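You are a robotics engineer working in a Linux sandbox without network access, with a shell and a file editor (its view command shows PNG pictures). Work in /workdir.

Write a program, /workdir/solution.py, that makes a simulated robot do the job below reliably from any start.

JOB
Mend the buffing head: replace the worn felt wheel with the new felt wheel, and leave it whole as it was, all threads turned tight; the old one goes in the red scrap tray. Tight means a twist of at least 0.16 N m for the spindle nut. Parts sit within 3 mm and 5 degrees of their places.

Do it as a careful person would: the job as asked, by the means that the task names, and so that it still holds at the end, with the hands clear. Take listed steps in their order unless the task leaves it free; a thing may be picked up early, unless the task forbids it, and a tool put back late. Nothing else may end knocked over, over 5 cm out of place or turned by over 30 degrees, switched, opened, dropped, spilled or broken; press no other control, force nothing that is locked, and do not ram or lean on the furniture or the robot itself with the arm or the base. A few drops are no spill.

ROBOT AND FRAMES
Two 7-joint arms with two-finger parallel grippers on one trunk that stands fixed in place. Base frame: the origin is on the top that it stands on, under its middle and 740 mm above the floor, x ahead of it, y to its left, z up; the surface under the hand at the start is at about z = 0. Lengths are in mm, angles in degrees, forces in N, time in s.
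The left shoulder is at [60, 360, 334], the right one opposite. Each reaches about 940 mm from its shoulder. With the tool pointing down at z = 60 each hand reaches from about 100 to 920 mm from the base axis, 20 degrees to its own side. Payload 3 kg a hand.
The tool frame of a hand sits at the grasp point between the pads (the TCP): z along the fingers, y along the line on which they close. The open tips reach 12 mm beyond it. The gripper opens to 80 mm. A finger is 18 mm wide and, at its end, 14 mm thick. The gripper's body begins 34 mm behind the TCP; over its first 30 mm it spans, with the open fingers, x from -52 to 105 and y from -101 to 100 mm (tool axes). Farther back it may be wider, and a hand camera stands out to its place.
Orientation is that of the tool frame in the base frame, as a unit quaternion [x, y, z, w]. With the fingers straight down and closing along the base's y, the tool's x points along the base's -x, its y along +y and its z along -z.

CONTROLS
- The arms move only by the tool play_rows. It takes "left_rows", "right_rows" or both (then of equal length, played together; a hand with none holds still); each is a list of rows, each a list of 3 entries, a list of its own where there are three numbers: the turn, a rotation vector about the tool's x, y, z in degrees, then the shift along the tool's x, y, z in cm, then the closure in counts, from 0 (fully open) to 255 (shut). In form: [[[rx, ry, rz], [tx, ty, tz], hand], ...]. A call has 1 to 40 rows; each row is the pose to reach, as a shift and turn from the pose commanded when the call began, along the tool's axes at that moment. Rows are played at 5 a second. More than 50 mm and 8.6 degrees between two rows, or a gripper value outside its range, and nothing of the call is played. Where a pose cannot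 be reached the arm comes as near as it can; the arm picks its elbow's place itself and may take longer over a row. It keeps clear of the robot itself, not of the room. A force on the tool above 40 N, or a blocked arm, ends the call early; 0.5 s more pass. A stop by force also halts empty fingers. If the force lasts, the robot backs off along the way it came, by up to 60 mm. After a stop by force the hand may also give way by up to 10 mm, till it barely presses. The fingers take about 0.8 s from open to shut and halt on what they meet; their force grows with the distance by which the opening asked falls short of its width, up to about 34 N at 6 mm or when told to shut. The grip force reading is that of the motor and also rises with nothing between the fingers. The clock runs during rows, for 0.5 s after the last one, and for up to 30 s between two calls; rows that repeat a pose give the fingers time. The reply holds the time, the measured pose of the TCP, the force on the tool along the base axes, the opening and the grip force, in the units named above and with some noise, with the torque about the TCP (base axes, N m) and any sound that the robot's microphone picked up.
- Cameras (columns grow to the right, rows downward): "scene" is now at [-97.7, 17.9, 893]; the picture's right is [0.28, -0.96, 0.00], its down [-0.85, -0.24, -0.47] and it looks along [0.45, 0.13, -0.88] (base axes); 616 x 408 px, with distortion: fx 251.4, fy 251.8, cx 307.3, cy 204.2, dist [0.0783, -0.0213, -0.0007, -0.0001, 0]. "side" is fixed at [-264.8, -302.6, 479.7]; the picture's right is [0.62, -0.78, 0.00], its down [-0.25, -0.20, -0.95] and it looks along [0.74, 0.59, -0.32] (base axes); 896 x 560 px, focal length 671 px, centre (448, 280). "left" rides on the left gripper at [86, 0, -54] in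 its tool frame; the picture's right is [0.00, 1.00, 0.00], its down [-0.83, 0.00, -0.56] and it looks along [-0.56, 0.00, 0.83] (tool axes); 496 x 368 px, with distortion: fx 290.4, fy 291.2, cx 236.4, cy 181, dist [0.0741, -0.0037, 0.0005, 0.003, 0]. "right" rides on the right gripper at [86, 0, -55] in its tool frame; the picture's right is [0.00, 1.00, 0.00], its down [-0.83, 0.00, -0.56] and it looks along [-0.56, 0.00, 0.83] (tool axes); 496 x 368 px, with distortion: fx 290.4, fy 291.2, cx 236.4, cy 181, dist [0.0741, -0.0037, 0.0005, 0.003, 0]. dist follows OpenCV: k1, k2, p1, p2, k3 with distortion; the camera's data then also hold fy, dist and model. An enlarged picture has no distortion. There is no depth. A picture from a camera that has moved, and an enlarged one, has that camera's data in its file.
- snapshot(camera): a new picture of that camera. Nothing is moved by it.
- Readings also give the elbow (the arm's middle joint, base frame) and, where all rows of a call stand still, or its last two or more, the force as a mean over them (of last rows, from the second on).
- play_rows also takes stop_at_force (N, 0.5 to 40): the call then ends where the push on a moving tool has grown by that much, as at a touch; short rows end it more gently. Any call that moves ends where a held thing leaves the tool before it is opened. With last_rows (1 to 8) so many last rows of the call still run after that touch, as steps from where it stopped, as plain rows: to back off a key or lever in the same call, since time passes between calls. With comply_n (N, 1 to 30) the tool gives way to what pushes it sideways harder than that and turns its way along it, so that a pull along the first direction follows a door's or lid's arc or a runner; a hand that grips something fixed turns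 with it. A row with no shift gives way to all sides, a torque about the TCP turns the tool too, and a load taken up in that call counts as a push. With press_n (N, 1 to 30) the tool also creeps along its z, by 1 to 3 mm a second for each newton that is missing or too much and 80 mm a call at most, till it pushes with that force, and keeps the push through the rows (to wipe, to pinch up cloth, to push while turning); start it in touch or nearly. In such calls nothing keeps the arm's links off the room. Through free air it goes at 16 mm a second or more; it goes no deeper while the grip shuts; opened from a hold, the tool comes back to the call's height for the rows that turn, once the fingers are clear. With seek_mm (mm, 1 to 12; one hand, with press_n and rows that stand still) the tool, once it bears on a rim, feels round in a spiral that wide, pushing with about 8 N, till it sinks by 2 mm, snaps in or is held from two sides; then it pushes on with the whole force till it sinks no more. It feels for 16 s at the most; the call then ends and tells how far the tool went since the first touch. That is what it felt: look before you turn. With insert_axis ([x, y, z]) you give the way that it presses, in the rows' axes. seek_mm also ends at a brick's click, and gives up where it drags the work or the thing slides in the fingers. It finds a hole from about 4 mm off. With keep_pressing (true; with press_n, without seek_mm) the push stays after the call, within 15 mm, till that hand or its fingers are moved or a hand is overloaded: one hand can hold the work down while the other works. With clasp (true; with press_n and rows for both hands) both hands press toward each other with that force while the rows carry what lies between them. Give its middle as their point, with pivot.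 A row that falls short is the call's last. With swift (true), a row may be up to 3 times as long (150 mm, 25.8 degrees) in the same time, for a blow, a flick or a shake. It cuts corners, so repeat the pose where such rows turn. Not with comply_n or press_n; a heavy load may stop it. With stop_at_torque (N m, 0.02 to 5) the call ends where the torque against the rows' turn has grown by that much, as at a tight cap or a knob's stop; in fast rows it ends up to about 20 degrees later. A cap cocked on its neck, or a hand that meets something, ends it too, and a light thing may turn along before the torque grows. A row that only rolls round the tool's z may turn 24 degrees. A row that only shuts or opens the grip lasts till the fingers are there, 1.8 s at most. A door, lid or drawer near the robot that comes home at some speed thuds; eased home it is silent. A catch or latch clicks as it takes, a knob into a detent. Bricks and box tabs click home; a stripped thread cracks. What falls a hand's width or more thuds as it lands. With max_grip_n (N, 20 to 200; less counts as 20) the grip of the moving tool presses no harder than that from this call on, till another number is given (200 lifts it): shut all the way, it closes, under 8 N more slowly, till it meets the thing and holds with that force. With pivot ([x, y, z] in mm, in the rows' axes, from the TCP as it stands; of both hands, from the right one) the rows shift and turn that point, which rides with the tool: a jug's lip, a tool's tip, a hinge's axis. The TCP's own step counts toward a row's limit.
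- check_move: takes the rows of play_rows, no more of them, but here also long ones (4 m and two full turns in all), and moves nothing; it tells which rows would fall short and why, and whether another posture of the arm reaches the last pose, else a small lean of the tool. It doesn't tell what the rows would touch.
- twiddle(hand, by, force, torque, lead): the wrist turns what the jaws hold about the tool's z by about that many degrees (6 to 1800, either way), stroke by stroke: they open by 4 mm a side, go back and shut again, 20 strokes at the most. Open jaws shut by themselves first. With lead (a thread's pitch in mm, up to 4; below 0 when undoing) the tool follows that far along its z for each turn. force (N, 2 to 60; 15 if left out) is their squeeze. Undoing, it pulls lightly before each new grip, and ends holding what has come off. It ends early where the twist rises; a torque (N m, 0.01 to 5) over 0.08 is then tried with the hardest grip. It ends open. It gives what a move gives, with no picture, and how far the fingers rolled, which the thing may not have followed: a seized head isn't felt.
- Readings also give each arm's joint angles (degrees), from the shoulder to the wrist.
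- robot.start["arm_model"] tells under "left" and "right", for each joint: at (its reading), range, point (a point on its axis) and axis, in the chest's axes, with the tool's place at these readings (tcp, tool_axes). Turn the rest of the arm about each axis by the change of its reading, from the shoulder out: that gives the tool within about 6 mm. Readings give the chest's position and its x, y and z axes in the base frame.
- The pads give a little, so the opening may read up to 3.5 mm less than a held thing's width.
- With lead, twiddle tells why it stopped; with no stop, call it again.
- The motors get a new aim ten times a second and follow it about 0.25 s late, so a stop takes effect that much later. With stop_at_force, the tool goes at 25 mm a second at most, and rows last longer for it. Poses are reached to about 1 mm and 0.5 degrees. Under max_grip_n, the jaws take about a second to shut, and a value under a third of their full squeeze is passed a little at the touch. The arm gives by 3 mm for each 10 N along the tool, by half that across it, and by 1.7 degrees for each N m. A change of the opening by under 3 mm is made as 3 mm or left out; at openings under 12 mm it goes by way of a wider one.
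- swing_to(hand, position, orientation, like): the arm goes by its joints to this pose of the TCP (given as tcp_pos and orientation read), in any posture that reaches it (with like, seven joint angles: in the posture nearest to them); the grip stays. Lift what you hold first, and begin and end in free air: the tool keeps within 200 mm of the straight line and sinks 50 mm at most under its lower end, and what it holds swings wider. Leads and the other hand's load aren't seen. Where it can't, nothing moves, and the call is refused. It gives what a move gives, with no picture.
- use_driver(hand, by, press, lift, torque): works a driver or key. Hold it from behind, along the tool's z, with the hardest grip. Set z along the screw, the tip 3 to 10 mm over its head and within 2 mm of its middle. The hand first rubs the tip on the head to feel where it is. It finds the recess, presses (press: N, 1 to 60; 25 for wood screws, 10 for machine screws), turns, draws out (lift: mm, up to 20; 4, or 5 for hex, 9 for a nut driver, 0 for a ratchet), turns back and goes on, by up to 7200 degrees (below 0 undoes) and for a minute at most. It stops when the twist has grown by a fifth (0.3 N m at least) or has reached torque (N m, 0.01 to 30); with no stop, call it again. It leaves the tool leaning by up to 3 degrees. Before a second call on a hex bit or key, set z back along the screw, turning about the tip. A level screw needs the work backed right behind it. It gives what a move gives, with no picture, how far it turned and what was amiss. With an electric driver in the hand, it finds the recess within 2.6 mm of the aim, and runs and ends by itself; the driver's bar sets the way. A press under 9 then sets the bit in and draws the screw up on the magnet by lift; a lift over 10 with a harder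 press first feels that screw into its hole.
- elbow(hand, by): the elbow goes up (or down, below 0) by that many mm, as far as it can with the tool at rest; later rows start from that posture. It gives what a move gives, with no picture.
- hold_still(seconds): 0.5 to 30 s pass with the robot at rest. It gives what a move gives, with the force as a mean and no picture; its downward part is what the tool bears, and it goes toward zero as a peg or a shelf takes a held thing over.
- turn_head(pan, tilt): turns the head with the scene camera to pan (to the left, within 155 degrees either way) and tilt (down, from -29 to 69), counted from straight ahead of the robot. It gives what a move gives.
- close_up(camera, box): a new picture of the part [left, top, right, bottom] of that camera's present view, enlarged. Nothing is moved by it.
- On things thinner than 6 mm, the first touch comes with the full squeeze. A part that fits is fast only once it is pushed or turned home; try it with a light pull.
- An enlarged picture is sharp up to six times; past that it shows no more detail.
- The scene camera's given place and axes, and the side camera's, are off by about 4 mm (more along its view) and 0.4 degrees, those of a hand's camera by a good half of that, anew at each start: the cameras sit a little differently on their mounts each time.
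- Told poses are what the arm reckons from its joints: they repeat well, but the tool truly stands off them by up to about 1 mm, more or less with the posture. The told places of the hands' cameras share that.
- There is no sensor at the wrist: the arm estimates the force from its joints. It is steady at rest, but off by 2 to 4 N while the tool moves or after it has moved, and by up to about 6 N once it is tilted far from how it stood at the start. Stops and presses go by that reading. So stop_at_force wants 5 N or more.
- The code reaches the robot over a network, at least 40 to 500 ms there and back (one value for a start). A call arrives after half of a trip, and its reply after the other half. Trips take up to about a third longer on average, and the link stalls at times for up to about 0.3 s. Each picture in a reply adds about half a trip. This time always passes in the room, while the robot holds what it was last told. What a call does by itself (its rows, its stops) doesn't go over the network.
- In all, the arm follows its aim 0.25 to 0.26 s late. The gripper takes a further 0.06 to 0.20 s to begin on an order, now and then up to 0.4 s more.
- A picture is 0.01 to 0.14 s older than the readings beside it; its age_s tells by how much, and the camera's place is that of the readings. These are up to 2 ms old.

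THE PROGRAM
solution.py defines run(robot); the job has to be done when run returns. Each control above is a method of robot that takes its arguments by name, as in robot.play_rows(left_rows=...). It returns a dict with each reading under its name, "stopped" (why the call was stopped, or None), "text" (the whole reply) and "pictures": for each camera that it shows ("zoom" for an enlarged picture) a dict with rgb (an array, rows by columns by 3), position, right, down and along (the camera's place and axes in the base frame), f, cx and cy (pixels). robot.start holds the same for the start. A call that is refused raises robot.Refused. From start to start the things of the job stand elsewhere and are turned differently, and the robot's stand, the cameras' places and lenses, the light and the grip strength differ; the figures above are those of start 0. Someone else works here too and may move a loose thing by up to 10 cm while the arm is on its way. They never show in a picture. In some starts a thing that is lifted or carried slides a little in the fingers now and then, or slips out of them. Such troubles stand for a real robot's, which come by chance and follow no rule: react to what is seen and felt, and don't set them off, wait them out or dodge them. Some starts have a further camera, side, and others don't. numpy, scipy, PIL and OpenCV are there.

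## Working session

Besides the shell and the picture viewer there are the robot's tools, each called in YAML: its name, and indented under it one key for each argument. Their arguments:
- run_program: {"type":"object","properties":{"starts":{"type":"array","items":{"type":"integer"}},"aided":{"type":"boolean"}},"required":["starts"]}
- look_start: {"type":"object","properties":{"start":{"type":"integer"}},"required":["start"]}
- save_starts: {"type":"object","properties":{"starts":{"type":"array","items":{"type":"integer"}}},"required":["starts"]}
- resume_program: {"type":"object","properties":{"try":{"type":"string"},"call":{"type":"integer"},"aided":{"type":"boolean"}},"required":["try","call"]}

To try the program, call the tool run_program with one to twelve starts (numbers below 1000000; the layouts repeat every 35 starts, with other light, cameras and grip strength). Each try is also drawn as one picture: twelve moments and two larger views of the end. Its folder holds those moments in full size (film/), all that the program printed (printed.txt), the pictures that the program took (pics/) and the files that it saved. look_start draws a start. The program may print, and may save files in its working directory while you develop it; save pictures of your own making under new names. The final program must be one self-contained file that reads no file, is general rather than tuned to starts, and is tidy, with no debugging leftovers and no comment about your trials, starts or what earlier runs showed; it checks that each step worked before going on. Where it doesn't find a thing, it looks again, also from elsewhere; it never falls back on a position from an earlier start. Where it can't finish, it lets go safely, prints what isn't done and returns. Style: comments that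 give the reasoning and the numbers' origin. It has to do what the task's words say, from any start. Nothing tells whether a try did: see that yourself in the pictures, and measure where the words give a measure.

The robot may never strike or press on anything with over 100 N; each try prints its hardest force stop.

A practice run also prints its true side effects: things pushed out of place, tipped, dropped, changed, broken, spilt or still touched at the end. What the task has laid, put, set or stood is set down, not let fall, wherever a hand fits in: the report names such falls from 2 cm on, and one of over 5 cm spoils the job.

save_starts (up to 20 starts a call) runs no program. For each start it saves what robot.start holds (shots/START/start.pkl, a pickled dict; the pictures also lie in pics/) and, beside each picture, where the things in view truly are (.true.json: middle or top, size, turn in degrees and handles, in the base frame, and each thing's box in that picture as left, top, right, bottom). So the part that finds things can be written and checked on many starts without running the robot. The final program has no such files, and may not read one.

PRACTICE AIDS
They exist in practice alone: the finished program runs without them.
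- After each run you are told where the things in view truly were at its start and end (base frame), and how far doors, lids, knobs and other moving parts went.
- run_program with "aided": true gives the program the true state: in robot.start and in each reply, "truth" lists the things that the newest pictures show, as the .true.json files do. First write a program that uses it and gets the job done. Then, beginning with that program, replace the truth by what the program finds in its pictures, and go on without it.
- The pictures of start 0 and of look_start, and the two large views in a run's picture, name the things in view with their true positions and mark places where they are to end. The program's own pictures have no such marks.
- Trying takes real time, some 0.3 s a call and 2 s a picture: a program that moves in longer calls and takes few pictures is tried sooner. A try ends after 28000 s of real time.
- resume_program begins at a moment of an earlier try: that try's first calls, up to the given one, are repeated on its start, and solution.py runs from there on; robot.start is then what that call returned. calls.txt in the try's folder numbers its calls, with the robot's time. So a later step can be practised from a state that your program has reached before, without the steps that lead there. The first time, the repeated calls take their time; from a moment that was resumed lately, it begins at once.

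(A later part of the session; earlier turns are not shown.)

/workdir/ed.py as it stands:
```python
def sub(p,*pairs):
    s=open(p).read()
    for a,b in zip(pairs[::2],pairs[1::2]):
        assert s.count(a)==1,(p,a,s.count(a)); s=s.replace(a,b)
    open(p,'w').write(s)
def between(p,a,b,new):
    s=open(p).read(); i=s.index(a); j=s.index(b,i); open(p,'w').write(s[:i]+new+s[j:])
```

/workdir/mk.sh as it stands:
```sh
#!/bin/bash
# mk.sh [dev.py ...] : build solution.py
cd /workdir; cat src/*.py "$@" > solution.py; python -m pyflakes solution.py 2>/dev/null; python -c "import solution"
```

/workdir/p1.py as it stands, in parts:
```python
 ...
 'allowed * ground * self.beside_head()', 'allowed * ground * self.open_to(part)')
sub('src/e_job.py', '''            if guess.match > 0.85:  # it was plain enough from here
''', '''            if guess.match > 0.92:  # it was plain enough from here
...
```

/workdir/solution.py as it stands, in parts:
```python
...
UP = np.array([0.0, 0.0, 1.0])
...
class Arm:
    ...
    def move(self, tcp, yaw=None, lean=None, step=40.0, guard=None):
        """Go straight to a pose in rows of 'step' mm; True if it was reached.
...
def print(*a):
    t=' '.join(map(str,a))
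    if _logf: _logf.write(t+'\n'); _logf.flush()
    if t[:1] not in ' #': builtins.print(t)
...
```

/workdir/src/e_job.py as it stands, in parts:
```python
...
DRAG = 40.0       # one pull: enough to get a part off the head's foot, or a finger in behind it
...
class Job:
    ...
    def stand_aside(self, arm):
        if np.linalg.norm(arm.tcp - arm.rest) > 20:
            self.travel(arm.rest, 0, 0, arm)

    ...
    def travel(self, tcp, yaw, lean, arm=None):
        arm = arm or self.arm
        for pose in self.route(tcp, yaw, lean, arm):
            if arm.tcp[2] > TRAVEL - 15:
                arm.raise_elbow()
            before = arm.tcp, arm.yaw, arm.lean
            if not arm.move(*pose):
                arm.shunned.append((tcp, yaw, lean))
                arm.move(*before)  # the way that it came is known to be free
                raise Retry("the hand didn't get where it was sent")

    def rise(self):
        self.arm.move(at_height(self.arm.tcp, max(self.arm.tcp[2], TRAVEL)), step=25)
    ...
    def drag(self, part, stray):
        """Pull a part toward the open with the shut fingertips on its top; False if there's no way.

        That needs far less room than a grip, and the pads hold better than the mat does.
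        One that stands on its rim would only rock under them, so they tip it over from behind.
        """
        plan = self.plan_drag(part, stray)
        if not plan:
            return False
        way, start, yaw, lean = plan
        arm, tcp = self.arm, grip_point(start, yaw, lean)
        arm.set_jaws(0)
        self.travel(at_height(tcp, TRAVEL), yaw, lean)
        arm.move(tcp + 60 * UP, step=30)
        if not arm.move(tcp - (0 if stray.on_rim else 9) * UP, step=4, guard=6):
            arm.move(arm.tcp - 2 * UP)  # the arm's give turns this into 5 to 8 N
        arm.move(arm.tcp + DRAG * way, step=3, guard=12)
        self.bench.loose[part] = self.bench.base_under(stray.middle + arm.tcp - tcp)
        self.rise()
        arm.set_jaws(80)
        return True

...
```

run_program:
  starts: [70298,71044,71055,71066,71077,71088,71099,71110,71121,71132]
  aided: true

```text
start 70298: the program ran to its end; ended at 586 s after 235 calls; force stops 0; side effects: none; picture: runs/035_start70298/film.png
truly, at the start (base frame, mm): new felt wheel middle [270.0, 72.0, 10.0], turned 11.0 degrees; spacer collar middle [365.0, 210.0, 126.0], turned -90.0 degrees; cotton mop middle [365.0, 210.0, 143.0], turned -90.0 degrees; clamping flange middle [365.0, 210.0, 157.0], turned -90.0 degrees; spindle nut middle [365.0, 210.0, 169.0], turned -90.0 degrees; worn felt wheel middle [365.0, 210.0, 108.0], turned -90.0 degrees; red scrap tray top [350.0, 425.0, 4.0], turned -118.0 degrees; buffing head leaflet middle [615.0, 108.0, 133.0], turned -90.0 degrees
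truly, at the end (base frame, mm): new felt wheel middle [365.0, 210.0, 108.0], turned 83.0 degrees; spacer collar middle [243.0, 89.0, 8.0], turned -38.0 degrees; cotton mop middle [397.0, -10.0, 9.0], turned -106.0 degrees; clamping flange middle [383.0, 122.0, 20.0], turned 140.0 degrees; spindle nut middle [382.0, 117.0, 8.0], turned -112.0 degrees; worn felt wheel middle [360.0, 419.0, 14.0], turned -82.0 degrees; red scrap tray top [350.0, 425.0, 4.0], turned -118.0 degrees; sunglasses leaflet middle [629.0, -480.0, 133.0], turned -90.0 degrees; red scrap tray middle [350.0, 425.0, 15.0], turned -118.0 degrees; lens rest middle [355.0, -680.0, 12.0], turned -90.0 degrees; black sunglass front middle [355.0, -265.0, 24.0], turned -90.0 degrees; brown sunglass front middle [429.0, -265.0, 24.0], turned -90.0 degrees
FORCED DROP spindle nut at [383.7, 118.7, 215.2] call 35
spindle nut: it has left the jaws; trying again
FORCED DROP clamping flange at [375.0, 134.9, 214.9] call 52
clamping flange: it has left the jaws; trying again
FORCED DROP spacer collar at [337.6, 142.3, 214.4] call 93
spacer collar: it has left the jaws; trying again
spacer collar: the hand didn't get where it was sent; trying again
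spacer collar: the hand didn't get where it was sent; trying again
spacer collar: the hand didn't get where it was sent; trying again
spacer collar: the hand didn't get where it was sent; trying again
spacer collar: the hand didn't get where it was sent; trying again
spacer collar: the hand didn't get where it was sent; trying again
Stopped at the spacer collar: too many attempts failed.
Not done: fit the spacer collar; fit the cotton mop; fit the clamping flange; fit the spindle nut; check on the worn felt wheel.
END t=586 calls=235
REACHED [626.5, 612.9] walls [713.0, 703.0]

start 71044: the program ran to its end; ended at 1053 s after 420 calls; force stops 0; side effects: none; picture: runs/035_start71044/film.png
truly, at the start (base frame, mm): new felt wheel middle [292.0, 70.0, 10.0], turned 117.0 degrees; spacer collar middle [365.0, 210.0, 126.0], turned -90.0 degrees; cotton mop middle [365.0, 210.0, 143.0], turned -90.0 degrees; clamping flange middle [365.0, 210.0, 157.0], turned -90.0 degrees; spindle nut middle [365.0, 210.0, 169.0], turned -90.0 degrees; worn felt wheel middle [365.0, 210.0, 108.0], turned -90.0 degrees; red scrap tray top [310.0, 387.0, 4.0], turned -85.0 degrees; buffing head leaflet middle [570.0, 281.0, 133.0], turned -77.0 degrees
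truly, at the end (base frame, mm): 
FORCED DROP spindle nut at [391.3, 140.3, 214.9] call 35
spindle nut: it has left the jaws; trying again
FORCED DROP worn felt wheel at [383.9, 284.4, 215.2] call 110
worn felt wheel: it has left the jaws; trying again
FORCED DROP cotton mop at [409.2, 148.0, 215.0] call 262
cotton mop: it has left the jaws; trying again
The new wheel is on, the nut is tight and the worn wheel lies in the tray.
END t=1053 calls=420
REACHED [656.7, 629.6] walls [725.0, 723.0]

start 71055: the program ran to its end; ended at 843 s after 317 calls; force stops 0; side effects: none; picture: runs/035_start71055/film.png
truly, at the start (base frame, mm): new felt wheel middle [431.0, 18.0, 10.0], turned -96.0 degrees; spacer collar middle [365.0, 210.0, 126.0], turned -90.0 degrees; cotton mop middle [365.0, 210.0, 143.0], turned -90.0 degrees; clamping flange middle [365.0, 210.0, 157.0], turned -90.0 degrees; spindle nut middle [365.0, 210.0, 169.0], turned -90.0 degrees; worn felt wheel middle [365.0, 210.0, 108.0], turned -90.0 degrees; red scrap tray top [334.0, 413.0, 4.0], turned -69.0 degrees; buffing head leaflet middle [621.0, 139.0, 133.0], turned -92.0 degrees; red scrap tray middle [334.0, 413.0, 15.0], turned -69.0 degrees
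truly, at the end (base frame, mm): new felt wheel middle [365.0, 210.0, 108.0], turned 11.0 degrees; spacer collar middle [365.0, 210.0, 126.0], turned -102.0 degrees; cotton mop middle [365.0, 210.0, 143.0], turned -18.0 degrees; clamping flange middle [365.0, 210.0, 157.0], turned -89.0 degrees; spindle nut middle [365.0, 210.0, 169.0], turned 167.0 degrees; worn felt wheel middle [346.0, 416.0, 14.0], turned -53.0 degrees; red scrap tray top [334.0, 413.0, 4.0], turned -69.0 degrees; sunglasses leaflet middle [629.0, -480.0, 133.0], turned -90.0 degrees; red scrap tray middle [334.0, 413.0, 15.0], turned -69.0 degrees; lens rest middle [355.0, -680.0, 12.0], turned -90.0 degrees; black sunglass front middle [355.0, -265.0, 24.0], turned -90.0 degrees; brown sunglass front middle [429.0, -265.0, 24.0], turned -90.0 degrees
FORCED DROP cotton mop at [295.7, 134.9, 215.2] call 67
cotton mop: it has left the jaws; trying again
cotton mop: the fingers met something on the way down; trying again
FORCED DROP spacer collar at [399.6, 309.2, 214.9] call 103
spacer collar: it has left the jaws; trying again
FORCED DROP cotton mop at [328.3, 163.5, 215.2] call 221
cotton mop: it has left the jaws; trying again
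The new wheel is on, the nut is tight and the worn wheel lies in the tray.
END t=843 calls=317
REACHED [701.8, 630.3] walls [719.0, 719.0]

start 71066: the program ran to its end; ended at 967 s after 333 calls; force stops 0; side effects: none; picture: runs/035_start71066/film.png
truly, at the start (base frame, mm): new felt wheel middle [327.0, 69.0, 10.0], turned 103.0 degrees; spacer collar middle [365.0, 210.0, 126.0], turned -90.0 degrees; cotton mop middle [365.0, 210.0, 143.0], turned -90.0 degrees; clamping flange middle [365.0, 210.0, 157.0], turned -90.0 degrees; spindle nut middle [365.0, 210.0, 169.0], turned -90.0 degrees; worn felt wheel middle [365.0, 210.0, 108.0], turned -90.0 degrees; red scrap tray top [355.0, 417.0, 4.0], turned -82.0 degrees; buffing head leaflet middle [581.0, 252.0, 133.0], turned -101.0 degrees; brown sunglass front middle [429.0, -265.0, 24.0], turned -90.0 degrees
truly, at the end (base frame, mm): new felt wheel middle [365.0, 210.0, 108.0], turned -162.0 degrees; spacer collar middle [365.0, 210.0, 126.0], turned 124.0 degrees; cotton mop middle [365.0, 210.0, 143.0], turned -48.0 degrees; clamping flange middle [365.0, 210.0, 157.0], turned -86.0 degrees; spindle nut middle [365.0, 210.0, 169.0], turned 167.0 degrees; worn felt wheel middle [367.0, 419.0, 14.0], turned -53.0 degrees; red scrap tray top [355.0, 417.0, 4.0], turned -82.0 degrees; sunglasses leaflet middle [629.0, -480.0, 133.0], turned -90.0 degrees; red scrap tray middle [355.0, 417.0, 15.0], turned -82.0 degrees; buffing head leaflet middle [581.0, 252.0, 133.0], turned -101.0 degrees; lens rest middle [355.0, -680.0, 12.0], turned -90.0 degrees; black sunglass front middle [355.0, -265.0, 24.0], turned -90.0 degrees; brown sunglass front middle [429.0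, -265.0, 24.0], turned -90.0 degrees
FORCED DROP clamping flange at [404.0, 99.0, 215.4] call 51
clamping flange: it has left the jaws; trying again
FORCED DROP cotton mop at [380.6, 139.4, 215.2] call 68
cotton mop: it has left the jaws; trying again
FORCED DROP spacer collar at [318.2, 153.6, 214.8] call 115
spacer collar: it has left the jaws; trying again
The new wheel is on, the nut is tight and the worn wheel lies in the tray.
END t=967 calls=333
REACHED [658.1, 638.8] walls [717.0, 717.0]

start 71077: the program ran to its end; ended at 773 s after 278 calls; force stops 0; side effects: none; picture: runs/035_start71077/film.png
truly, at the start (base frame, mm): new felt wheel middle [318.0, 17.0, 10.0], turned -48.0 degrees; spacer collar middle [365.0, 210.0, 126.0], turned -90.0 degrees; cotton mop middle [365.0, 210.0, 143.0], turned -90.0 degrees; clamping flange middle [365.0, 210.0, 157.0], turned -90.0 degrees; spindle nut middle [365.0, 210.0, 169.0], turned -90.0 degrees; worn felt wheel middle [365.0, 210.0, 108.0], turned -90.0 degrees; red scrap tray top [275.0, 353.0, 4.0], turned -70.0 degrees; buffing head leaflet middle [593.0, 241.0, 133.0], turned -83.0 degrees
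truly, at the end (base frame, mm): new felt wheel middle [365.0, 210.0, 108.0], turned 83.0 degrees; spacer collar middle [365.0, 210.0, 126.0], turned -42.0 degrees; cotton mop middle [365.0, 210.0, 143.0], turned -107.0 degrees; clamping flange middle [365.0, 210.0, 157.0], turned -91.0 degrees; spindle nut middle [365.0, 210.0, 169.0], turned -37.0 degrees; worn felt wheel middle [286.0, 356.0, 14.0], turned -36.0 degrees; red scrap tray top [275.0, 353.0, 4.0], turned -70.0 degrees; sunglasses leaflet middle [629.0, -480.0, 133.0], turned -90.0 degrees; red scrap tray middle [275.0, 353.0, 15.0], turned -70.0 degrees; lens rest middle [355.0, -680.0, 12.0], turned -90.0 degrees; black sunglass front middle [355.0, -265.0, 24.0], turned -90.0 degrees; brown sunglass front middle [429.0, -265.0, 24.0], turned -90.0 degrees; buffing head leaflet middle [593.0, 241.0, 133.0], turned -83.0 degrees
FORCED DROP spindle nut at [306.2, 187.5, 215.1] call 35
spindle nut: it has left the jaws; trying again
FORCED DROP spacer collar at [286.5, 135.0, 215.3] call 89
spacer collar: it has left the jaws; trying again
FORCED DROP new felt wheel at [347.5, 131.8, 215.2] call 124
new felt wheel: it has left the jaws; trying again
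The new wheel is on, the nut is tight and the worn wheel lies in the tray.
END t=773 calls=278
REACHED [629.3, 601.0] walls [717.0, 717.0]

start 71088: the program ran to its end; ended at 949 s after 387 calls; force stops 0; side effects: none; picture: runs/035_start71088/film.png
truly, at the start (base frame, mm): new felt wheel middle [221.0, 169.0, 10.0], turned 82.0 degrees; spacer collar middle [365.0, 210.0, 126.0], turned -90.0 degrees; cotton mop middle [365.0, 210.0, 143.0], turned -90.0 degrees; clamping flange middle [365.0, 210.0, 157.0], turned -90.0 degrees; spindle nut middle [365.0, 210.0, 169.0], turned -90.0 degrees; worn felt wheel middle [365.0, 210.0, 108.0], turned -90.0 degrees; red scrap tray top [357.0, 416.0, 4.0], turned -66.0 degrees; buffing head leaflet middle [597.0, 219.0, 133.0], turned -94.0 degrees
truly, at the end (base frame, mm): new felt wheel middle [365.0, 210.0, 108.0], turned 150.0 degrees; spacer collar middle [365.0, 210.0, 126.0], turned -89.0 degrees; cotton mop middle [365.0, 210.0, 143.0], turned -12.0 degrees; clamping flange middle [365.0, 210.0, 157.0], turned -90.0 degrees; spindle nut middle [365.0, 210.0, 169.0], turned 58.0 degrees; worn felt wheel middle [366.0, 419.0, 14.0], turned -81.0 degrees; red scrap tray top [357.0, 416.0, 4.0], turned -66.0 degrees; sunglasses leaflet middle [629.0, -480.0, 133.0], turned -90.0 degrees; red scrap tray middle [357.0, 416.0, 15.0], turned -66.0 degrees; lens rest middle [355.0, -680.0, 12.0], turned -90.0 degrees; black sunglass front middle [355.0, -265.0, 24.0], turned -90.0 degrees; brown sunglass front middle [429.0, -265.0, 24.0], turned -90.0 degrees
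clamping flange: it has left the jaws; trying again
FORCED DROP cotton mop at [388.7, 94.0, 215.2] call 82
cotton mop: it has left the jaws; trying again
FORCED DROP worn felt wheel at [396.6, 302.6, 215.1] call 143
worn felt wheel: it has left the jaws; trying again
FORCED DROP spindle nut at [366.3, 97.0, 215.2] call 315
spindle nut: it has left the jaws; trying again
spindle nut: it has left the jaws; trying again
The new wheel is on, the nut is tight and the worn wheel lies in the tray.
END t=949 calls=387
REACHED [700.3, 678.8] walls [719.0, 711.0]

start 71099: the program ran to its end; ended at 995 s after 373 calls; force stops 1, the hardest at 40 N; side effects: none; picture: runs/035_start71099/film.png
truly, at the start (base frame, mm): new felt wheel middle [303.0, 4.0, 10.0], turned 34.0 degrees; spacer collar middle [365.0, 210.0, 126.0], turned -90.0 degrees; cotton mop middle [365.0, 210.0, 143.0], turned -90.0 degrees; clamping flange middle [365.0, 210.0, 157.0], turned -90.0 degrees; spindle nut middle [365.0, 210.0, 169.0], turned -90.0 degrees; worn felt wheel middle [365.0, 210.0, 108.0], turned -90.0 degrees; red scrap tray top [314.0, 407.0, 4.0], turned -80.0 degrees; buffing head leaflet middle [552.0, 139.0, 133.0], turned -101.0 degrees; red scrap tray middle [314.0, 407.0, 15.0], turned -80.0 degrees
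truly, at the end (base frame, mm): new felt wheel middle [365.0, 210.0, 108.0], turned 119.0 degrees; spacer collar middle [365.0, 210.0, 126.0], turned -103.0 degrees; cotton mop middle [365.0, 210.0, 143.0], turned -108.0 degrees; clamping flange middle [365.0, 210.0, 157.0], turned -68.0 degrees; spindle nut middle [365.0, 210.0, 169.0], turned 162.0 degrees; worn felt wheel middle [326.0, 409.0, 14.0], turned -102.0 degrees; red scrap tray top [314.0, 407.0, 4.0], turned -80.0 degrees; sunglasses leaflet middle [629.0, -480.0, 133.0], turned -90.0 degrees; red scrap tray middle [314.0, 407.0, 15.0], turned -80.0 degrees; lens rest middle [355.0, -680.0, 12.0], turned -90.0 degrees; black sunglass front middle [355.0, -265.0, 24.0], turned -90.0 degrees; brown sunglass front middle [429.0, -265.0, 24.0], turned -90.0 degrees
FORCED DROP clamping flange at [315.9, 163.4, 215.4] call 51
clamping flange: it has left the jaws; trying again
FORCED DROP worn felt wheel at [388.8, 316.4, 214.8] call 134
worn felt wheel: it has left the jaws; trying again
FORCED DROP new felt wheel at [330.0, 96.6, 214.8] call 217
new felt wheel: it has left the jaws; trying again
cotton mop: it has left the jaws; trying again
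The new wheel is on, the nut is tight and the worn wheel lies in the tray.
END t=995 calls=373
REACHED [707.7, 654.3] walls [729.0, 723.0]

start 71110: the program ran to its end; ended at 1134 s after 451 calls; force stops 0; side effects: none; picture: runs/035_start71110/film.png
truly, at the start (base frame, mm): new felt wheel middle [213.0, -53.0, 10.0], turned 28.0 degrees; spacer collar middle [365.0, 210.0, 126.0], turned -90.0 degrees; cotton mop middle [365.0, 210.0, 143.0], turned -90.0 degrees; clamping flange middle [365.0, 210.0, 157.0], turned -90.0 degrees; spindle nut middle [365.0, 210.0, 169.0], turned -90.0 degrees; worn felt wheel middle [365.0, 210.0, 108.0], turned -90.0 degrees; red scrap tray top [324.0, 428.0, 4.0], turned -111.0 degrees; buffing head leaflet middle [574.0, 246.0, 133.0], turned -77.0 degrees; red scrap tray middle [324.0, 428.0, 15.0], turned -111.0 degrees
truly, at the end (base frame, mm): new felt wheel middle [365.0, 210.0, 108.0], turned 86.0 degrees; spacer collar middle [365.0, 210.0, 126.0], turned -89.0 degrees; cotton mop middle [365.0, 210.0, 143.0], turned -98.0 degrees; clamping flange middle [365.0, 210.0, 157.0], turned -90.0 degrees; spindle nut middle [365.0, 210.0, 169.0], turned 168.0 degrees; worn felt wheel middle [335.0, 426.0, 14.0], turned -15.0 degrees; red scrap tray top [325.0, 429.0, 4.0], turned -111.0 degrees; sunglasses leaflet middle [629.0, -480.0, 133.0], turned -90.0 degrees; red scrap tray middle [325.0, 429.0, 15.0], turned -111.0 degrees; buffing head leaflet middle [574.0, 246.0, 133.0], turned -77.0 degrees; lens rest middle [355.0, -680.0, 12.0], turned -90.0 degrees; black sunglass front middle [355.0, -265.0, 24.0], turned -90.0 degrees; brown sunglass front middle [429.0, -265.0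, 24.0], turned -90.0 degrees
FORCED DROP worn felt wheel at [397.5, 316.1, 215.0] call 101
worn felt wheel: it has left the jaws; trying again
FORCED DROP worn felt wheel at [282.3, 283.5, 214.9] call 260
worn felt wheel: it has left the jaws; trying again
The new wheel is on, the nut is tight and the worn wheel lies in the tray.
END t=1134 calls=451
REACHED [637.3, 690.9] walls [723.0, 717.0]

start 71121: the program ran to its end; ended at 1212 s after 418 calls; force stops 2, the hardest at 40 N; side effects: none; picture: runs/035_start71121/film.png
truly, at the start (base frame, mm): new felt wheel middle [273.0, 8.0, 10.0], turned 54.0 degrees; spacer collar middle [365.0, 210.0, 126.0], turned -90.0 degrees; cotton mop middle [365.0, 210.0, 143.0], turned -90.0 degrees; clamping flange middle [365.0, 210.0, 157.0], turned -90.0 degrees; spindle nut middle [365.0, 210.0, 169.0], turned -90.0 degrees; worn felt wheel middle [365.0, 210.0, 108.0], turned -90.0 degrees; red scrap tray top [221.0, 274.0, 4.0], turned -104.0 degrees; buffing head leaflet middle [582.0, 107.0, 133.0], turned -95.0 degrees
truly, at the end (base frame, mm): new felt wheel middle [365.0, 210.0, 108.0], turned -109.0 degrees; spacer collar middle [365.0, 210.0, 126.0], turned -153.0 degrees; cotton mop middle [365.0, 210.0, 143.0], turned -38.0 degrees; clamping flange middle [365.0, 210.0, 157.0], turned -102.0 degrees; spindle nut middle [365.0, 210.0, 169.0], turned -178.0 degrees; worn felt wheel middle [231.0, 271.0, 14.0], turned -63.0 degrees; red scrap tray top [221.0, 275.0, 4.0], turned -104.0 degrees; sunglasses leaflet middle [629.0, -480.0, 133.0], turned -90.0 degrees; lens rest middle [355.0, -680.0, 12.0], turned -90.0 degrees; black sunglass front middle [355.0, -265.0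, 24.0], turned -90.0 degrees; brown sunglass front middle [429.0, -265.0, 24.0], turned -90.0 degrees
FORCED DROP spacer collar at [369.8, 278.9, 214.7] call 85
spacer collar: it has left the jaws; trying again
FORCED DROP new felt wheel at [337.0, 141.4, 214.9] call 208
new felt wheel: it has left the jaws; trying again
FORCED DROP spacer collar at [348.4, 289.7, 215.2] call 289
spacer collar: it has left the jaws; trying again
The new wheel is on, the nut is tight and the worn wheel lies in the tray.
END t=1212 calls=418
REACHED [610.1, 602.4] walls [725.0, 725.0]

start 71132: the program ran to its end; ended at 680 s after 207 calls; force stops 0; side effects: buff worn was dropped, not set down; picture: runs/035_start71132/film.png
truly, at the start (base frame, mm): new felt wheel middle [358.0, 83.0, 10.0], turned -39.0 degrees; spacer collar middle [365.0, 210.0, 126.0], turned -90.0 degrees; cotton mop middle [365.0, 210.0, 143.0], turned -90.0 degrees; clamping flange middle [365.0, 210.0, 157.0], turned -90.0 degrees; spindle nut middle [365.0, 210.0, 169.0], turned -90.0 degrees; worn felt wheel middle [365.0, 210.0, 108.0], turned -90.0 degrees; red scrap tray top [337.0, 400.0, 4.0], turned -68.0 degrees; buffing head leaflet middle [572.0, 255.0, 133.0], turned -83.0 degrees; red scrap tray middle [337.0, 400.0, 15.0], turned -68.0 degrees
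truly, at the end (base frame, mm): new felt wheel middle [350.0, 82.0, 10.0], turned -32.0 degrees; spacer collar middle [253.0, -12.0, 8.0], turned -131.0 degrees; cotton mop middle [420.0, -36.0, 9.0], turned -116.0 degrees; clamping flange middle [414.0, 95.0, 5.0], turned -101.0 degrees; spindle nut middle [229.0, 132.0, 8.0], turned -178.0 degrees; worn felt wheel middle [406.0, 339.0, 26.0], turned -94.0 degrees; red scrap tray top [336.0, 400.0, 4.0], turned -68.0 degrees; sunglasses leaflet middle [629.0, -480.0, 133.0], turned -90.0 degrees; red scrap tray middle [336.0, 400.0, 15.0], turned -68.0 degrees; buffing head leaflet middle [572.0, 255.0, 133.0], turned -83.0 degrees; lens rest middle [355.0, -680.0, 12.0], turned -90.0 degrees; black sunglass front middle [355.0, -265.0, 24.0], turned -90.0 degrees; brown sunglass front middle [429.0, -265.0, 24.0], turned -90.0 degrees
FORCED DROP clamping flange at [404.3, 98.6, 215.0] call 51
clamping flange: it has left the jaws; trying again
FORCED DROP worn felt wheel at [399.1, 330.4, 214.8] call 102
worn felt wheel: it has left the jaws; trying again
Stopped at the worn felt wheel: no hand gets at it.
Not done: scrap the worn felt wheel; fit the new felt wheel; fit the spacer collar; fit the cotton mop; fit the clamping flange; fit the spindle nut; check on the worn felt wheel.
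END t=680 calls=207
REACHED [651.9, 592.1] walls [713.0, 719.0]
```

```bash
cd /workdir && awk '/put_on ..collar/{f=1} f' runs/035_start70298/log.txt | cut -c1-260 | head -90
```

```text
#141 t=415 put_on ['collar']
#141 t=415 fetch ['collar', 'left', 38.0]
   #141 choose ['left', 38.0, 44] -> None
   #141 choose ['left', 0, 44] -> None
   #141 choose ['left', 20, 44] -> None
   #141 choose ['right', 0, 44] -> None
   #141 choose ['right', 20, 44] -> None
   #141 choose ['right', 38.0, 44] -> None
#141 t=415 search ['collar']
   #142 look: tray [[344.7, 415.9], 61.93] {'nut': [379.0, 116.7, 0.0], 'flange': [383.4, 116.0, 0.0], 'mop': [395.3, -11.8, 0.0], 'collar': [332.5, 120.0, 0.0], 'worn': [359.3, 418.6, 4.0]}
   #142 STRAY collar 0.75 at [333.0, 119.6, 12.0] axis [-0.9, 0.5, 0.0] free True | truth ([334.0, 121.0, 12.0], 90)
#142 t=415 look_from ['right', [371.5, 120.0]]
   #143   l move [390.1, 490.1, 400.0] -> err [0.4, 0.0, -0.7] yaw -0.1 lean -0.0 F [0.0, -1.8, -2.3] w 76.2  [-26, -37, 4, 143, 3, 74, -24]
   #144   r move [371.5, 120.0, 330.0] -> err [1.0, -0.4, -2.7] yaw 0.1 lean 34.9 F [0.7, -0.8, 1.5] w 71.2  [27, 20, 25, 95, 18, 90, 48]
   #145 look: tray [[344.8, 413.6], 63.43] {'nut': [379.0, 116.7, 0.0], 'flange': [381.8, 119.2, 0.0], 'mop': [393.8, -11.2, 0.0], 'collar': [331.0, 119.0, 0.0], 'worn': [358.8, 417.2, 4.0]}
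   #146 STRAY collar 0.99 at [332.0, 120.0, 12.0] axis [0.0, 1.0, 0.0] free True | truth ([334.0, 121.0, 12.0], 90)
#146 t=424 regrip ['collar', [0.99, [332.0, 120.0, 12.0], [0.0, 1.0, 0.0], np.True_]]
   #146 choose ['left', 0, 44] -> None
   #146 choose ['right', 0, 44] -> None
   #146 choose ['left', 45.0, 44] -> None
   #146 choose ['right', 45.0, 44] -> None
   #146 choose ['left', -20.0, 44] -> None
   #146 choose ['right', -20.0, 44] -> None
#146 t=424 drag ['collar', [0.99, [332.0, 120.0, 12.0], [0.0, 1.0, 0.0], np.True_]]
   #146 choose ['left', 20, 0] -> None
   #146 choose ['right', 20, 0] -> None
   #146 choose ['left', 40, 0] -> None
   #146 choose ['right', 40, 0] -> None
   #146 choose ['right', -20.0, 0] -> None
   #146 choose ['left', 55, 0] -> None
   #146 choose ['right', 55, 0] -> None
#146 t=424 search ['collar']
   #147 look: tray [[344.9, 413.9], 62.53] {'nut': [379.0, 116.7, 0.0], 'flange': [382.2, 119.2, 0.0], 'mop': [394.1, -11.4, 0.0], 'collar': [332.0, 119.5, 0.0], 'worn': [359.0, 416.7, 4.0]}
   #147 STRAY collar 0.98 at [332.0, 120.0, 12.0] axis [0.0, 1.0, 0.0] free True | truth ([334.0, 121.0, 12.0], 90)
#147 t=424 look_from ['right', [371.0, 119.5]]
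   #148   r move [371.0, 119.5, 330.0] -> err [-0.1, 0.6, -0.5] yaw -0.0 lean 34.9 F [0.5, -1.4, 0.5] w 71.2  [27, 20, 25, 95, 18, 90, 48]
   #149 look: tray [[345.4, 414.8], 63.43] {'nut': [379.0, 116.7, 0.0], 'flange': [382.1, 119.9, 0.0], 'mop': [393.9, -11.2, 0.0], 'collar': [332.0, 119.0, 0.0], 'worn': [358.8, 416.7, 4.0]}
   #150 STRAY collar 0.93 at [332.0, 120.0, 12.0] axis [0.0, 1.0, 0.0] free True | truth ([334.0, 121.0, 12.0], 90)
#150 t=431 regrip ['collar', [0.93, [332.0, 120.0, 12.0], [0.0, 1.0, 0.0], np.True_]]
   #150 choose ['left', 0, 44] -> None
   #150 choose ['right', 0, 44] -> None
   #150 choose ['left', 45.0, 44] -> None
   #150 choose ['right', 45.0, 44] -> None
   #150 choose ['left', -20.0, 44] -> None
   #150 choose ['right', -20.0, 44] -> None
#150 t=431 drag ['collar', [0.93, [332.0, 120.0, 12.0], [0.0, 1.0, 0.0], np.True_]]
   #150 choose ['left', 20, 0] -> None
   #150 choose ['right', 20, 0] -> None
   #150 choose ['left', 40, 0] -> None
   #150 choose ['right', 40, 0] -> None
   #150 choose ['right', -20.0, 0] -> None
   #150 choose ['left', 55, 0] -> None
   #150 choose ['right', 55, 0] -> None
   #150 choose ['left', 38.0, 44] -> None
   #150 choose ['left', 0, 44] -> None
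   #150 choose ['left', 20, 44] -> None
   #150 choose ['right', 0, 44] -> None
   #150 choose ['right', 20, 44] -> None
   #150 choose ['right', 38.0, 44] -> None
#150 t=431 search ['collar']
   #151 look: tray [[345.3, 415.2], 62.7] {'nut': [379.0, 116.7, 0.0], 'flange': [381.9, 119.4, 0.0], 'mop': [394.2, -11.5, 0.0], 'collar': [331.5, 119.0, 0.0], 'worn': [358.8, 416.9, 4.0]}
   #151 STRAY collar 0.94 at [331.0, 120.0, 12.0] axis [0.0, 1.0, 0.0] free True | truth ([334.0, 121.0, 12.0], 90)
#151 t=431 look_from ['right', [370.5, 119.0]]
   #152   r move [370.5, 119.0, 330.0] -> err [0.1, -0.6, 0.4] yaw -0.1 lean 35.2 F [0.5, -0.8, 0.9] w 71.2  [27, 20, 25, 95, 19, 90, 48]
   #153 look: tray [[345.3, 415.2], 62.7] {'nut': [379.0, 116.7, 0.0], 'flange': [381.7, 119.1, 0.0], 'mop': [394.1, -11.7, 0.0], 'collar': [332.0, 119.0, 0.0], 'worn': [358.8, 416.4, 4.0]}
   #154 STRAY collar 0.89 at [332.0, 120.0, 12.0] axis [-0.3, 1.0, 0.0] free True | truth ([334.0, 121.0, 12.0], 90)
#154 t=439 regrip ['collar', [0.89, [332.0, 120.0, 12.0], [-0.3, 1.0, 0.0], np.True_]]
   #154 choose ['left', 0, 44] -> None
   #154 choose ['right', 0, 44] -> None
   #154 choose ['left', 45.0, 44] -> None
   #154 choose ['right', 45.0, 44] -> None
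   #154 choose ['left', -20.0, 44] -> None
   #154 choose ['right', -20.0, 44] -> None
#154 t=439 drag ['collar', [0.89, [332.0, 120.0, 12.0], [-0.3, 1.0, 0.0], np.True_]]
   #154 choose ['left', 20, 0] -> None
   #154 choose ['right', 20, 0] -> None
   #154 choose ['left', 40, 0] -> None
   #154 choose ['right', 40, 0] -> None
   #154 choose ['right', -20.0, 0] -> None
   #155   r move [389.9, -489.9, 400.0] -> err [-1.1, -0.4, -0.2] yaw 0.2 lean -0.1 F [-0.5, 0.3, 0.5] w 71.2  [-2, -39, -16, 143, -10, 75, -12]
   #156 choose ['left', 55, 0] -> [[324.8, 147.1, 15.0], -113.83]
   #158   l move [323.6, 144.4, 215.0] -> err [-0.7, -1.0, 0.1] yaw -114.0 lean 55.1 F [-0.1, 1.2, -0.8] w 0.0  [4, -7, 57, 147, -38, 77, -32]
   #159   l move [323.6, 144.4, 91.3] -> err [-0.2, 0.4, -0.4] yaw -113.8 lean 55.2 F [0.4, 1.6, -0.3] w 0.0  
   #160   l move [323.6, 144.4, 31.3] -> err [-0.1, -0.8, 0.7] yaw -113.9 lean 55.1 F [1.5, 0.9, 0.9] w 0.0  
   #161   l move [333.9, 105.0, 32.0] -> err [-0.1, 0.2, 1.2] yaw -113.8 lean 55.0 F [1.2, 2.9, -2.3] w 0.0  
   #162   l move [333.8, 105.2, 215.0] -> err [0.1, -0.2, -0.8] yaw -114.1 lean 54.8 F [2.2, 1.3, -1.2] w 0.0  
#163 t=466 search ['collar']
   #164 look: tray [[345.3, 415.2], 62.7] {'nut': [379.0, 116.7, 0.0], 'flange': [383.0, 122.0, 0.0], 'mop': [394.1, -11.7, 0.0], 'collar': [342.2, 80.8, 0.0], 'worn': [358.3, 421.5, 4.0]}
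   #164 STRAY collar 0.93 at [339.4, 90.4, 12.0] axis [0.0, 1.0, 0.0] free True | truth ([342.0, 91.0, 12.0], 90)
#164 t=466 look_from ['right', [381.2, 80.8]]
```

```bash
cd /workdir && grep -n -B8 -A3 "limit at 40" runs/035_start71099/log.txt runs/035_start71121/log.txt | cut -d/ -f3- | cut -c1-240
```

```text
log.txt-212-   #150 choose ['left', 40, 0] -> None
log.txt-213-   #150 choose ['right', 40, 0] -> None
log.txt-214-   #151 choose ['left', -20.0, 0] -> [[378.1, 305.5, 20.0], -114.7]
log.txt-215-   #153   l move [378.5, 306.5, 215.0] -> err [0.1, -0.2, 0.2] yaw -114.8 lean -19.9 F [-0.7, 1.2, 1.7] w 0.0  [35, -30, -37, 163, 1, 49, -112]
log.txt-216-   #154   l move [378.5, 306.5, 96.4] -> err [-0.0, 0.2, 0.1] yaw -114.5 lean -20.2 F [0.5, -0.5, 2.4] w 0.0  
log.txt-217-      #155 STOP stopped in row 18 (left hand): the force on the tool changed by as much as was asked; the commanded pose now lies on the row's line, as far along as t
log.txt-218-   #155   l move [378.5, 306.5, 27.4] -> err [-0.4, 0.2, 7.2] yaw -114.6 lean -20.0 F [-0.9, 0.7, 1.5] w 0.0 SHORT 
log.txt-219-   #156   l move [378.1, 306.7, 32.6] -> err [0.0, 0.0, 1.9] yaw -114.6 lean -20.1 F [-2.0, -0.4, 6.6] w 0.0  [54, 18, -42, 157, 68, 34, -167]
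log.txt:220:      #157 STOP stopped in row 9 (left hand): the force on the tool passed its limit at 40 N (the readings are from after the stop); the commanded pose is now the mea
log.txt-221-   #157   l move [338.1, 306.7, 34.5] -> err [21.8, 0.0, 0.4] yaw -114.6 lean -19.9 F [-0.1, 2.5, 1.2] w 0.0 SHORT 
log.txt-222-   #158   l move [359.9, 306.7, 215.0] -> err [-0.4, 0.2, 0.5] yaw -114.6 lean -19.8 F [0.2, 1.4, -0.3] w 0.0  
log.txt-223-#159 t=475 search ['worn']
--
log.txt-160-   #109 choose ['left', 55, 0] -> None
log.txt-161-   #109 choose ['left', 20, 0] -> None
log.txt-162-   #109 choose ['right', 20, 0] -> None
log.txt-163-   #109 choose ['left', 40, 0] -> None
log.txt-164-   #109 choose ['right', 40, 0] -> None
log.txt-165-   #110 choose ['left', -20.0, 0] -> [[367.8, 281.1, 24.0], -89.36]
log.txt-166-   #112   l move [367.7, 282.1, 215.0] -> err [0.3, -0.5, -0.5] yaw -89.4 lean -20.2 F [2.2, -2.1, -0.9] w 0.0  [15, -32, -10, 170, 23, 41, -100]
log.txt-167-   #113   l move [367.7, 282.1, 100.4] -> err [0.2, 0.2, 0.0] yaw -89.2 lean -20.2 F [2.1, -0.1, -0.6] w 0.0  
log.txt:168:      #114 STOP stopped in row 18 (left hand): the force on the tool passed its limit at 40 N (the readings are from after the stop); the commanded pose is now the me
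log.txt-169-   #114   l move [367.7, 282.1, 31.4] -> err [-0.6, 0.2, 7.4] yaw -89.2 lean -20.1 F [1.5, 0.2, 0.6] w 0.0 SHORT 
log.txt-170-   #115   l move [367.1, 282.3, 36.8] -> err [0.3, 0.9, 1.3] yaw -89.1 lean -20.1 F [2.0, 2.5, 6.1] w 0.0  [35, 12, -18, 160, 86, 23, -156]
log.txt-171-   #116   l move [367.4, 323.2, 38.1] -> err [-0.3, -0.3, -2.1] yaw -89.3 lean -20.4 F [0.4, -1.0, -0.6] w 0.0  
--
log.txt-199-#129 t=444 drag ['collar', [0.89, [369.0, 278.0, 8.0], [0.0, 0.0, 1.0], np.False_]]
log.txt-200-   #129 choose ['left', 20, 0] -> None
log.txt-201-   #129 choose ['right', 20, 0] -> None
log.txt-202-   #129 choose ['left', 40, 0] -> None
log.txt-203-   #129 choose ['right', 40, 0] -> None
log.txt-204-   #130 choose ['left', -20.0, 0] -> [[374.1, 283.1, 24.0], -103.73]
log.txt-205-   #132   l move [374.4, 284.1, 215.0] -> err [-0.1, 0.2, -0.1] yaw -103.9 lean -20.3 F [-0.5, -1.1, -0.7] w 0.0  [14, -28, -9, 165, 22, 47, -114]
log.txt-206-   #133   l move [374.4, 284.1, 100.4] -> err [0.2, 1.3, -0.2] yaw -103.8 lean -19.8 F [3.6, -1.2, -0.2] w 0.0  
log.txt:207:      #134 STOP stopped in row 18 (left hand): the force on the tool passed its limit at 40 N (the readings are from after the stop); the commanded pose is now the me
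log.txt-208-   #134   l move [374.4, 284.1, 31.4] -> err [0.4, -0.8, 5.3] yaw -103.7 lean -19.6 F [3.0, -1.8, -1.1] w 0.0 SHORT 
log.txt-209-   #135   l move [374.8, 283.3, 34.7] -> err [0.6, -0.1, 1.9] yaw -103.7 lean -19.6 F [3.3, -2.5, 3.4] w 0.0  [24, 12, -9, 159, 70, 23, -157]
log.txt-210-   #136   l move [355.4, 317.8, 36.6] -> err [0.1, -0.6, -1.6] yaw -103.7 lean -19.8 F [1.7, 0.1, -2.5] w 0.0  
```

```bash
cd /workdir && awk '/put_on ..collar/{f=1} f' runs/035_start70298/log.txt | cut -c1-330 | tail -n +91 | grep -v "> None" | head -80
```

```text
   #165   l move [390.1, 490.1, 400.0] -> err [-0.9, 0.6, 0.1] yaw 0.5 lean 0.1 F [0.1, -2.2, -2.8] w 80.0  [-31, -38, 7, 143, 5, 74, -26]
   #166   r move [381.2, 80.8, 330.0] -> err [3.3, 0.4, -1.0] yaw -0.3 lean 35.2 F [-1.6, -1.1, 0.8] w 71.2  [24, 16, 23, 99, 19, 91, 44]
   #167 look: tray [[345.3, 415.2], 62.7] {'nut': [379.0, 116.7, 0.0], 'flange': [381.3, 120.5, 0.0], 'mop': [394.0, -11.8, 0.0], 'collar': [339.5, 90.0, 0.0], 'worn': [358.3, 421.5, 4.0]}
   #168 STRAY collar 0.92 at [339.9, 90.1, 12.0] axis [0.0, 1.0, 0.0] free True | truth ([342.0, 91.0, 12.0], 90)
#168 t=476 regrip ['collar', [0.92, [339.9, 90.1, 12.0], [0.0, 1.0, 0.0], np.True_]]
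#168 t=476 drag ['collar', [0.92, [339.9, 90.1, 12.0], [0.0, 1.0, 0.0], np.True_]]
   #169   r move [389.9, -489.9, 400.0] -> err [0.2, 0.1, -1.6] yaw 0.0 lean -0.2 F [0.6, -1.0, 0.2] w 71.2  [-4, -39, -15, 144, -9, 74, -13]
   #170 choose ['left', 20, 0] -> [[339.9, 118.1, 15.0], -70.85]
   #172   l move [340.3, 117.1, 215.0] -> err [-1.7, -1.1, 0.1] yaw -71.1 lean 20.2 F [-0.5, 2.3, 0.2] w 0.0  [-1, -14, 46, 147, 1, 61, -29]
   #173   l move [340.3, 117.1, 91.4] -> err [0.6, 0.2, 0.3] yaw -71.1 lean 20.2 F [0.2, -0.6, 0.1] w 0.0  
   #174   l move [340.3, 117.1, 31.4] -> err [-0.6, 0.2, 0.0] yaw -71.0 lean 20.1 F [1.0, 0.1, 0.1] w 0.0  
   #175   l move [339.7, 77.3, 31.4] -> err [0.3, 0.0, 0.6] yaw -71.0 lean 19.7 F [0.0, 3.5, -1.7] w 0.0  
   #176   l move [340.0, 77.3, 215.0] -> err [-0.1, -1.0, 0.0] yaw -71.2 lean 19.9 F [0.0, 0.0, -4.1] w 0.0  
#177 t=501 search ['collar']
   #178 look: tray [[345.3, 415.2], 62.7] {'nut': [379.0, 116.7, 0.0], 'flange': [384.6, 120.0, 0.0], 'mop': [395.3, -10.7, 0.0], 'collar': [348.0, 65.0, 0.0], 'worn': [358.3, 421.5, 4.0]}
   #178 STRAY collar 0.79 at [349.4, 63.0, 12.0] axis [-0.3, 1.0, 0.0] free True | truth ([350.0, 65.0, 12.0], 90)
#178 t=501 look_from ['right', [387.0, 65.0]]
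   #179   l move [390.1, 490.1, 400.0] -> err [-0.7, 0.2, 1.1] yaw 0.2 lean -0.0 F [-0.8, -2.1, -1.4] w 79.6  [-32, -38, 9, 143, 6, 74, -27]
   #180   r move [387.0, 65.0, 330.0] -> err [-0.3, -0.6, -0.6] yaw 0.0 lean 35.2 F [-0.2, 0.2, 0.2] w 71.2  [23, 14, 22, 101, 19, 91, 42]
   #181 look: tray [[345.3, 415.2], 62.7] {'nut': [379.0, 116.7, 0.0], 'flange': [381.4, 121.2, 0.0], 'mop': [394.0, -11.6, 0.0], 'collar': [348.0, 65.0, 0.0], 'worn': [358.3, 421.5, 4.0]}
   #182 STRAY collar 0.99 at [348.0, 64.0, 12.0] axis [-0.3, 1.0, 0.0] free True | truth ([350.0, 65.0, 12.0], 90)
#182 t=510 regrip ['collar', [0.99, [348.0, 64.0, 12.0], [-0.3, 1.0, 0.0], np.True_]]
   #183 choose ['right', 0, 44] -> [[348.0, 64.0, 0.0], 100.8]
   #185   r move [348.0, 64.0, 215.0] -> err [-0.0, 0.2, 0.0] yaw 100.7 lean -0.2 F [-0.3, -0.6, 1.2] w 44.2  [25, 4, 31, 133, -3, 43, -43]
   #186   r move [348.0, 64.0, 84.0] -> err [-0.3, 0.3, 0.1] yaw 100.6 lean -0.1 F [-1.1, -0.5, 1.1] w 44.2  
#186 t=519 grab ['collar', [348.0, 64.0, 0.0], 100.8, 0]
   #187   r move [348.0, 64.0, 34.0] -> err [-0.4, -0.4, 0.3] yaw 101.0 lean 0.1 F [-0.3, 0.0, 1.7] w 44.2  
   #188   r move [348.0, 64.0, 14.0] -> err [0.2, -0.3, -0.3] yaw 101.0 lean -0.0 F [0.1, -0.6, 2.9] w 44.2  
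   #189 grip w 22.5 F [-0.1, -0.4, 2.9] tcp [348.2, 63.7, 13.8]
   #190   r move [348.2, 63.7, 215.0] -> err [-0.8, -0.2, 0.2] yaw 101.0 lean -0.0 F [-0.1, -1.1, 0.0] w 22.5  
#190 t=527 park ['collar', 45.0, 'left', 38.0]
   #191 choose ['right', 45.0, 44] -> [[252.0, 84.0, 0.0], 156.6]
   #192   r move [252.0, 84.0, 215.0] -> err [0.9, 1.0, -0.6] yaw 156.2 lean 45.2 F [-1.3, -1.4, 1.6] w 22.5  [41, 9, 40, 131, -54, 69, -42]
   #193 look: tray [[345.3, 415.2], 62.7] {'nut': [379.0, 116.7, 0.0], 'flange': [389.8, 121.5, 0.0], 'mop': [398.0, -11.0, 0.0], 'worn': [358.3, 421.5, 4.0]}
#193 t=531 set_down ['collar', [252.0, 84.0, 0.0], 45.0]
   #194   r move [249.8, 85.0, 61.8] -> err [-0.9, -0.7, -0.1] yaw 156.3 lean 45.3 F [-2.1, -1.6, 0.7] w 22.5  
   #195   r move [249.8, 85.0, 14.8] -> err [0.7, 0.0, 1.0] yaw 156.3 lean 44.9 F [-0.7, -2.7, 3.8] w 22.5  
   #197   r move [250.4, 85.0, 215.0] -> err [-0.8, 0.0, -0.4] yaw 156.7 lean 45.0 F [-0.3, -1.7, -1.4] w 38.5  
   #198 look: tray [[345.3, 415.2], 62.7] {'nut': [379.0, 116.7, 0.0], 'flange': [389.8, 121.3, 0.0], 'mop': [397.6, -11.0, 0.0], 'worn': [358.3, 421.5, 4.0], 'collar': [244.3, 88.1, 0.0]}
#198 t=543 search ['collar']
   #199 look: tray [[345.3, 415.2], 62.7] {'nut': [379.0, 116.7, 0.0], 'flange': [389.9, 121.5, 0.0], 'mop': [397.5, -11.0, 0.0], 'worn': [358.3, 421.5, 4.0], 'collar': [244.1, 87.7, 0.0]}
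   #199 STRAY collar 1.02 at [243.4, 88.3, 8.0] axis [0.0, 0.0, 1.0] free True | truth ([243.0, 89.0, 8.0], 0)
#199 t=543 look_from ['right', [283.1, 87.7]]
      #200 TEXT right hand out of reach, approached as far as the arm can: row 2 (row 2: the arm would meet the other arm; short by 2.0 mm and 3.0 degrees)
   #200   r move [283.1, 87.7, 330.0] -> err [-31.5, -2.8, -107.8] yaw 145.6 lean 44.4 F [-1.3, -1.7, -1.2] w 38.5 SHORT [43, 12, 39, 126, -48, 76, -38]
   #201   r move [249.6, 85.0, 214.6] -> err [0.0, 0.5, -0.3] yaw 157.1 lean 44.9 F [0.2, -1.1, 1.3] w 38.5  [42, 9, 40, 132, -54, 69, -42]
spacer collar: the hand didn't get where it was sent; trying again
#201 t=547 free_hand ['collar']
   #203   r move [249.5, 85.3, 215.0] -> err [0.0, -0.1, 0.1] yaw 157.0 lean 44.9 F [-0.6, -1.4, 0.4] w 43.5  
   #204 look: tray [[345.3, 415.2], 62.7] {'nut': [379.0, 116.7, 0.0], 'flange': [389.9, 121.0, 0.0], 'mop': [397.5, -11.5, 0.0], 'worn': [358.3, 421.5, 4.0], 'collar': [244.1, 87.9, 0.0]}
#204 t=549 put_on ['collar']
#204 t=549 fetch ['collar', 'left', 38.0]
#204 t=549 search ['collar']
   #205 look: tray [[345.3, 415.2], 62.7] {'nut': [379.0, 116.7, 0.0], 'flange': [389.9, 121.0, 0.0], 'mop': [397.4, -11.4, 0.0], 'worn': [358.3, 421.5, 4.0], 'collar': [244.0, 87.8, 0.0]}
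   #205 STRAY collar 1.02 at [243.3, 88.3, 8.0] axis [0.0, 0.0, 1.0] free True | truth ([243.0, 89.0, 8.0], 0)
#205 t=549 look_from ['right', [283.0, 87.8]]
      #206 TEXT right hand out of reach, approached as far as the arm can: row 3 (row 3: the arm would meet the other arm; short by 7.0 mm and 9.0 degrees)
   #206   r move [283.0, 87.8, 330.0] -> err [-30.8, -2.4, -106.2] yaw 145.3 lean 44.0 F [-0.2, -0.9, 0.3] w 43.5 SHORT [42, 12, 39, 126, -47, 76, -38]
   #207   r move [249.5, 85.2, 215.1] -> err [-0.6, 0.0, -0.6] yaw 156.9 lean 45.1 F [-1.1, -1.3, 1.5] w 43.5  [42, 9, 40, 131, -53, 69, -42]
spacer collar: the hand didn't get where it was sent; trying again
#207 t=553 free_hand ['collar']
   #209   r move [249.1, 85.1, 215.0] -> err [0.0, 0.0, -0.4] yaw 156.8 lean 45.0 F [-0.6, -0.9, 1.4] w 43.5  
   #210 look: tray [[345.3, 415.2], 62.7] {'nut': [379.0, 116.7, 0.0], 'flange': [389.7, 121.1, 0.0], 'mop': [397.3, -11.6, 0.0], 'worn': [358.3, 421.5, 4.0], 'collar': [244.1, 87.9, 0.0]}
#210 t=555 put_on ['collar']
#210 t=555 fetch ['collar', 'left', 38.0]
#210 t=555 search ['collar']
   #211 look: tray [[345.3, 415.2], 62.7] {'nut': [379.0, 116.7, 0.0], 'flange': [389.6, 121.0, 0.0], 'mop': [397.5, -11.6, 0.0], 'worn': [358.3, 421.5, 4.0], 'collar': [244.0, 88.0, 0.0]}
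   #211 STRAY collar 1.02 at [243.3, 88.3, 8.0] axis [0.0, 0.0, 1.0] free True | truth ([243.0, 89.0, 8.0], 0)
#211 t=555 look_from ['right', [283.0, 88.0]]
      #212 TEXT right hand out of reach, approached as far as the arm can: row 3 (row 3: the arm would meet the other arm; short by 7.0 mm and 9.0 degrees)
   #212   r move [283.0, 88.0, 330.0] -> err [-31.1, -2.6, -106.1] yaw 145.6 lean 44.3 F [-1.8, -1.4, -0.1] w 43.5 SHORT [42, 12, 39, 126, -47, 77, -38]
   #213   r move [249.1, 85.1, 214.6] -> err [-0.3, -0.2, -0.6] yaw 156.6 lean 45.2 F [-1.0, -2.3, 1.8] w 43.5  [42, 9, 40, 132, -54, 69, -42]
spacer collar: the hand didn't get where it was sent; trying again
#213 t=560 free_hand ['collar']
   #215   r move [248.8, 84.9, 215.0] -> err [-0.2, -0.2, 0.1] yaw 156.4 lean 45.1 F [-1.6, -3.0, 1.5] w 43.5  
   #216 look: tray [[345.3, 415.2], 62.7] {'nut': [379.0, 116.7, 0.0], 'flange': [389.8, 120.7, 0.0], 'mop': [397.5, -11.5, 0.0], 'worn': [358.3, 421.5, 4.0], 'collar': [244.0, 88.0, 0.0]}
#216 t=562 put_on ['collar']
#216 t=562 fetch ['collar', 'left', 38.0]
#216 t=562 search ['collar']
   #217 look: tray [[345.3, 415.2], 62.7] {'nut': [379.0, 116.7, 0.0], 'flange': [389.9, 120.5, 0.0], 'mop': [397.6, -11.2, 0.0], 'worn': [358.3, 421.5, 4.0], 'collar': [244.0, 88.0, 0.0]}
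```

```bash
cd /workdir && python - <<'E'
from ed import *
sub('src/e_job.py', '''                arm.move(*before)  # the way that it came is known to be free
''','''                arm.move(*before)  # the way that it came is known to be free
                if tcp is not arm.rest:
                    self.stand_aside(arm)  # so that the next attempt comes by another way
''','''else 9) * UP, step=4, guard=6)''','''else 9) * UP, step=2, guard=6)''',
'arm.move(arm.tcp + DRAG * way, step=3, guard=12)','arm.move(arm.tcp + DRAG * way, step=2, guard=12)')
E
./mk.sh; awk 'length>100' solution.py; tail -5 solution.py; python - <<'E'
for l in (17,1,21,30,22,2,9,14,27,33,5,12): print(l, 72100+l, (72100+l)%35, end='; ')
E
rm -rf old/src_ctx6; cp -r src old/src_ctx6; cp solution.py old/clean3.py
```

```text
        print("The new wheel is on, the nut is tight and the worn wheel lies in the tray.")
    except (Stuck, robot.Refused) as trouble:
        print(f"Stopped at the {steps[0][2].name}: {trouble}.")
        print("Not done: " + "; ".join(f"{verb} the {part.name}" for verb, _, part in steps) + ".")
    job.withdraw()
17 72117 17; 1 72101 1; 21 72121 21; 30 72130 30; 22 72122 22; 2 72102 2; 9 72109 9; 14 72114 14; 27 72127 27; 33 72133 33; 5 72105 5; 12 72112 12; 
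```

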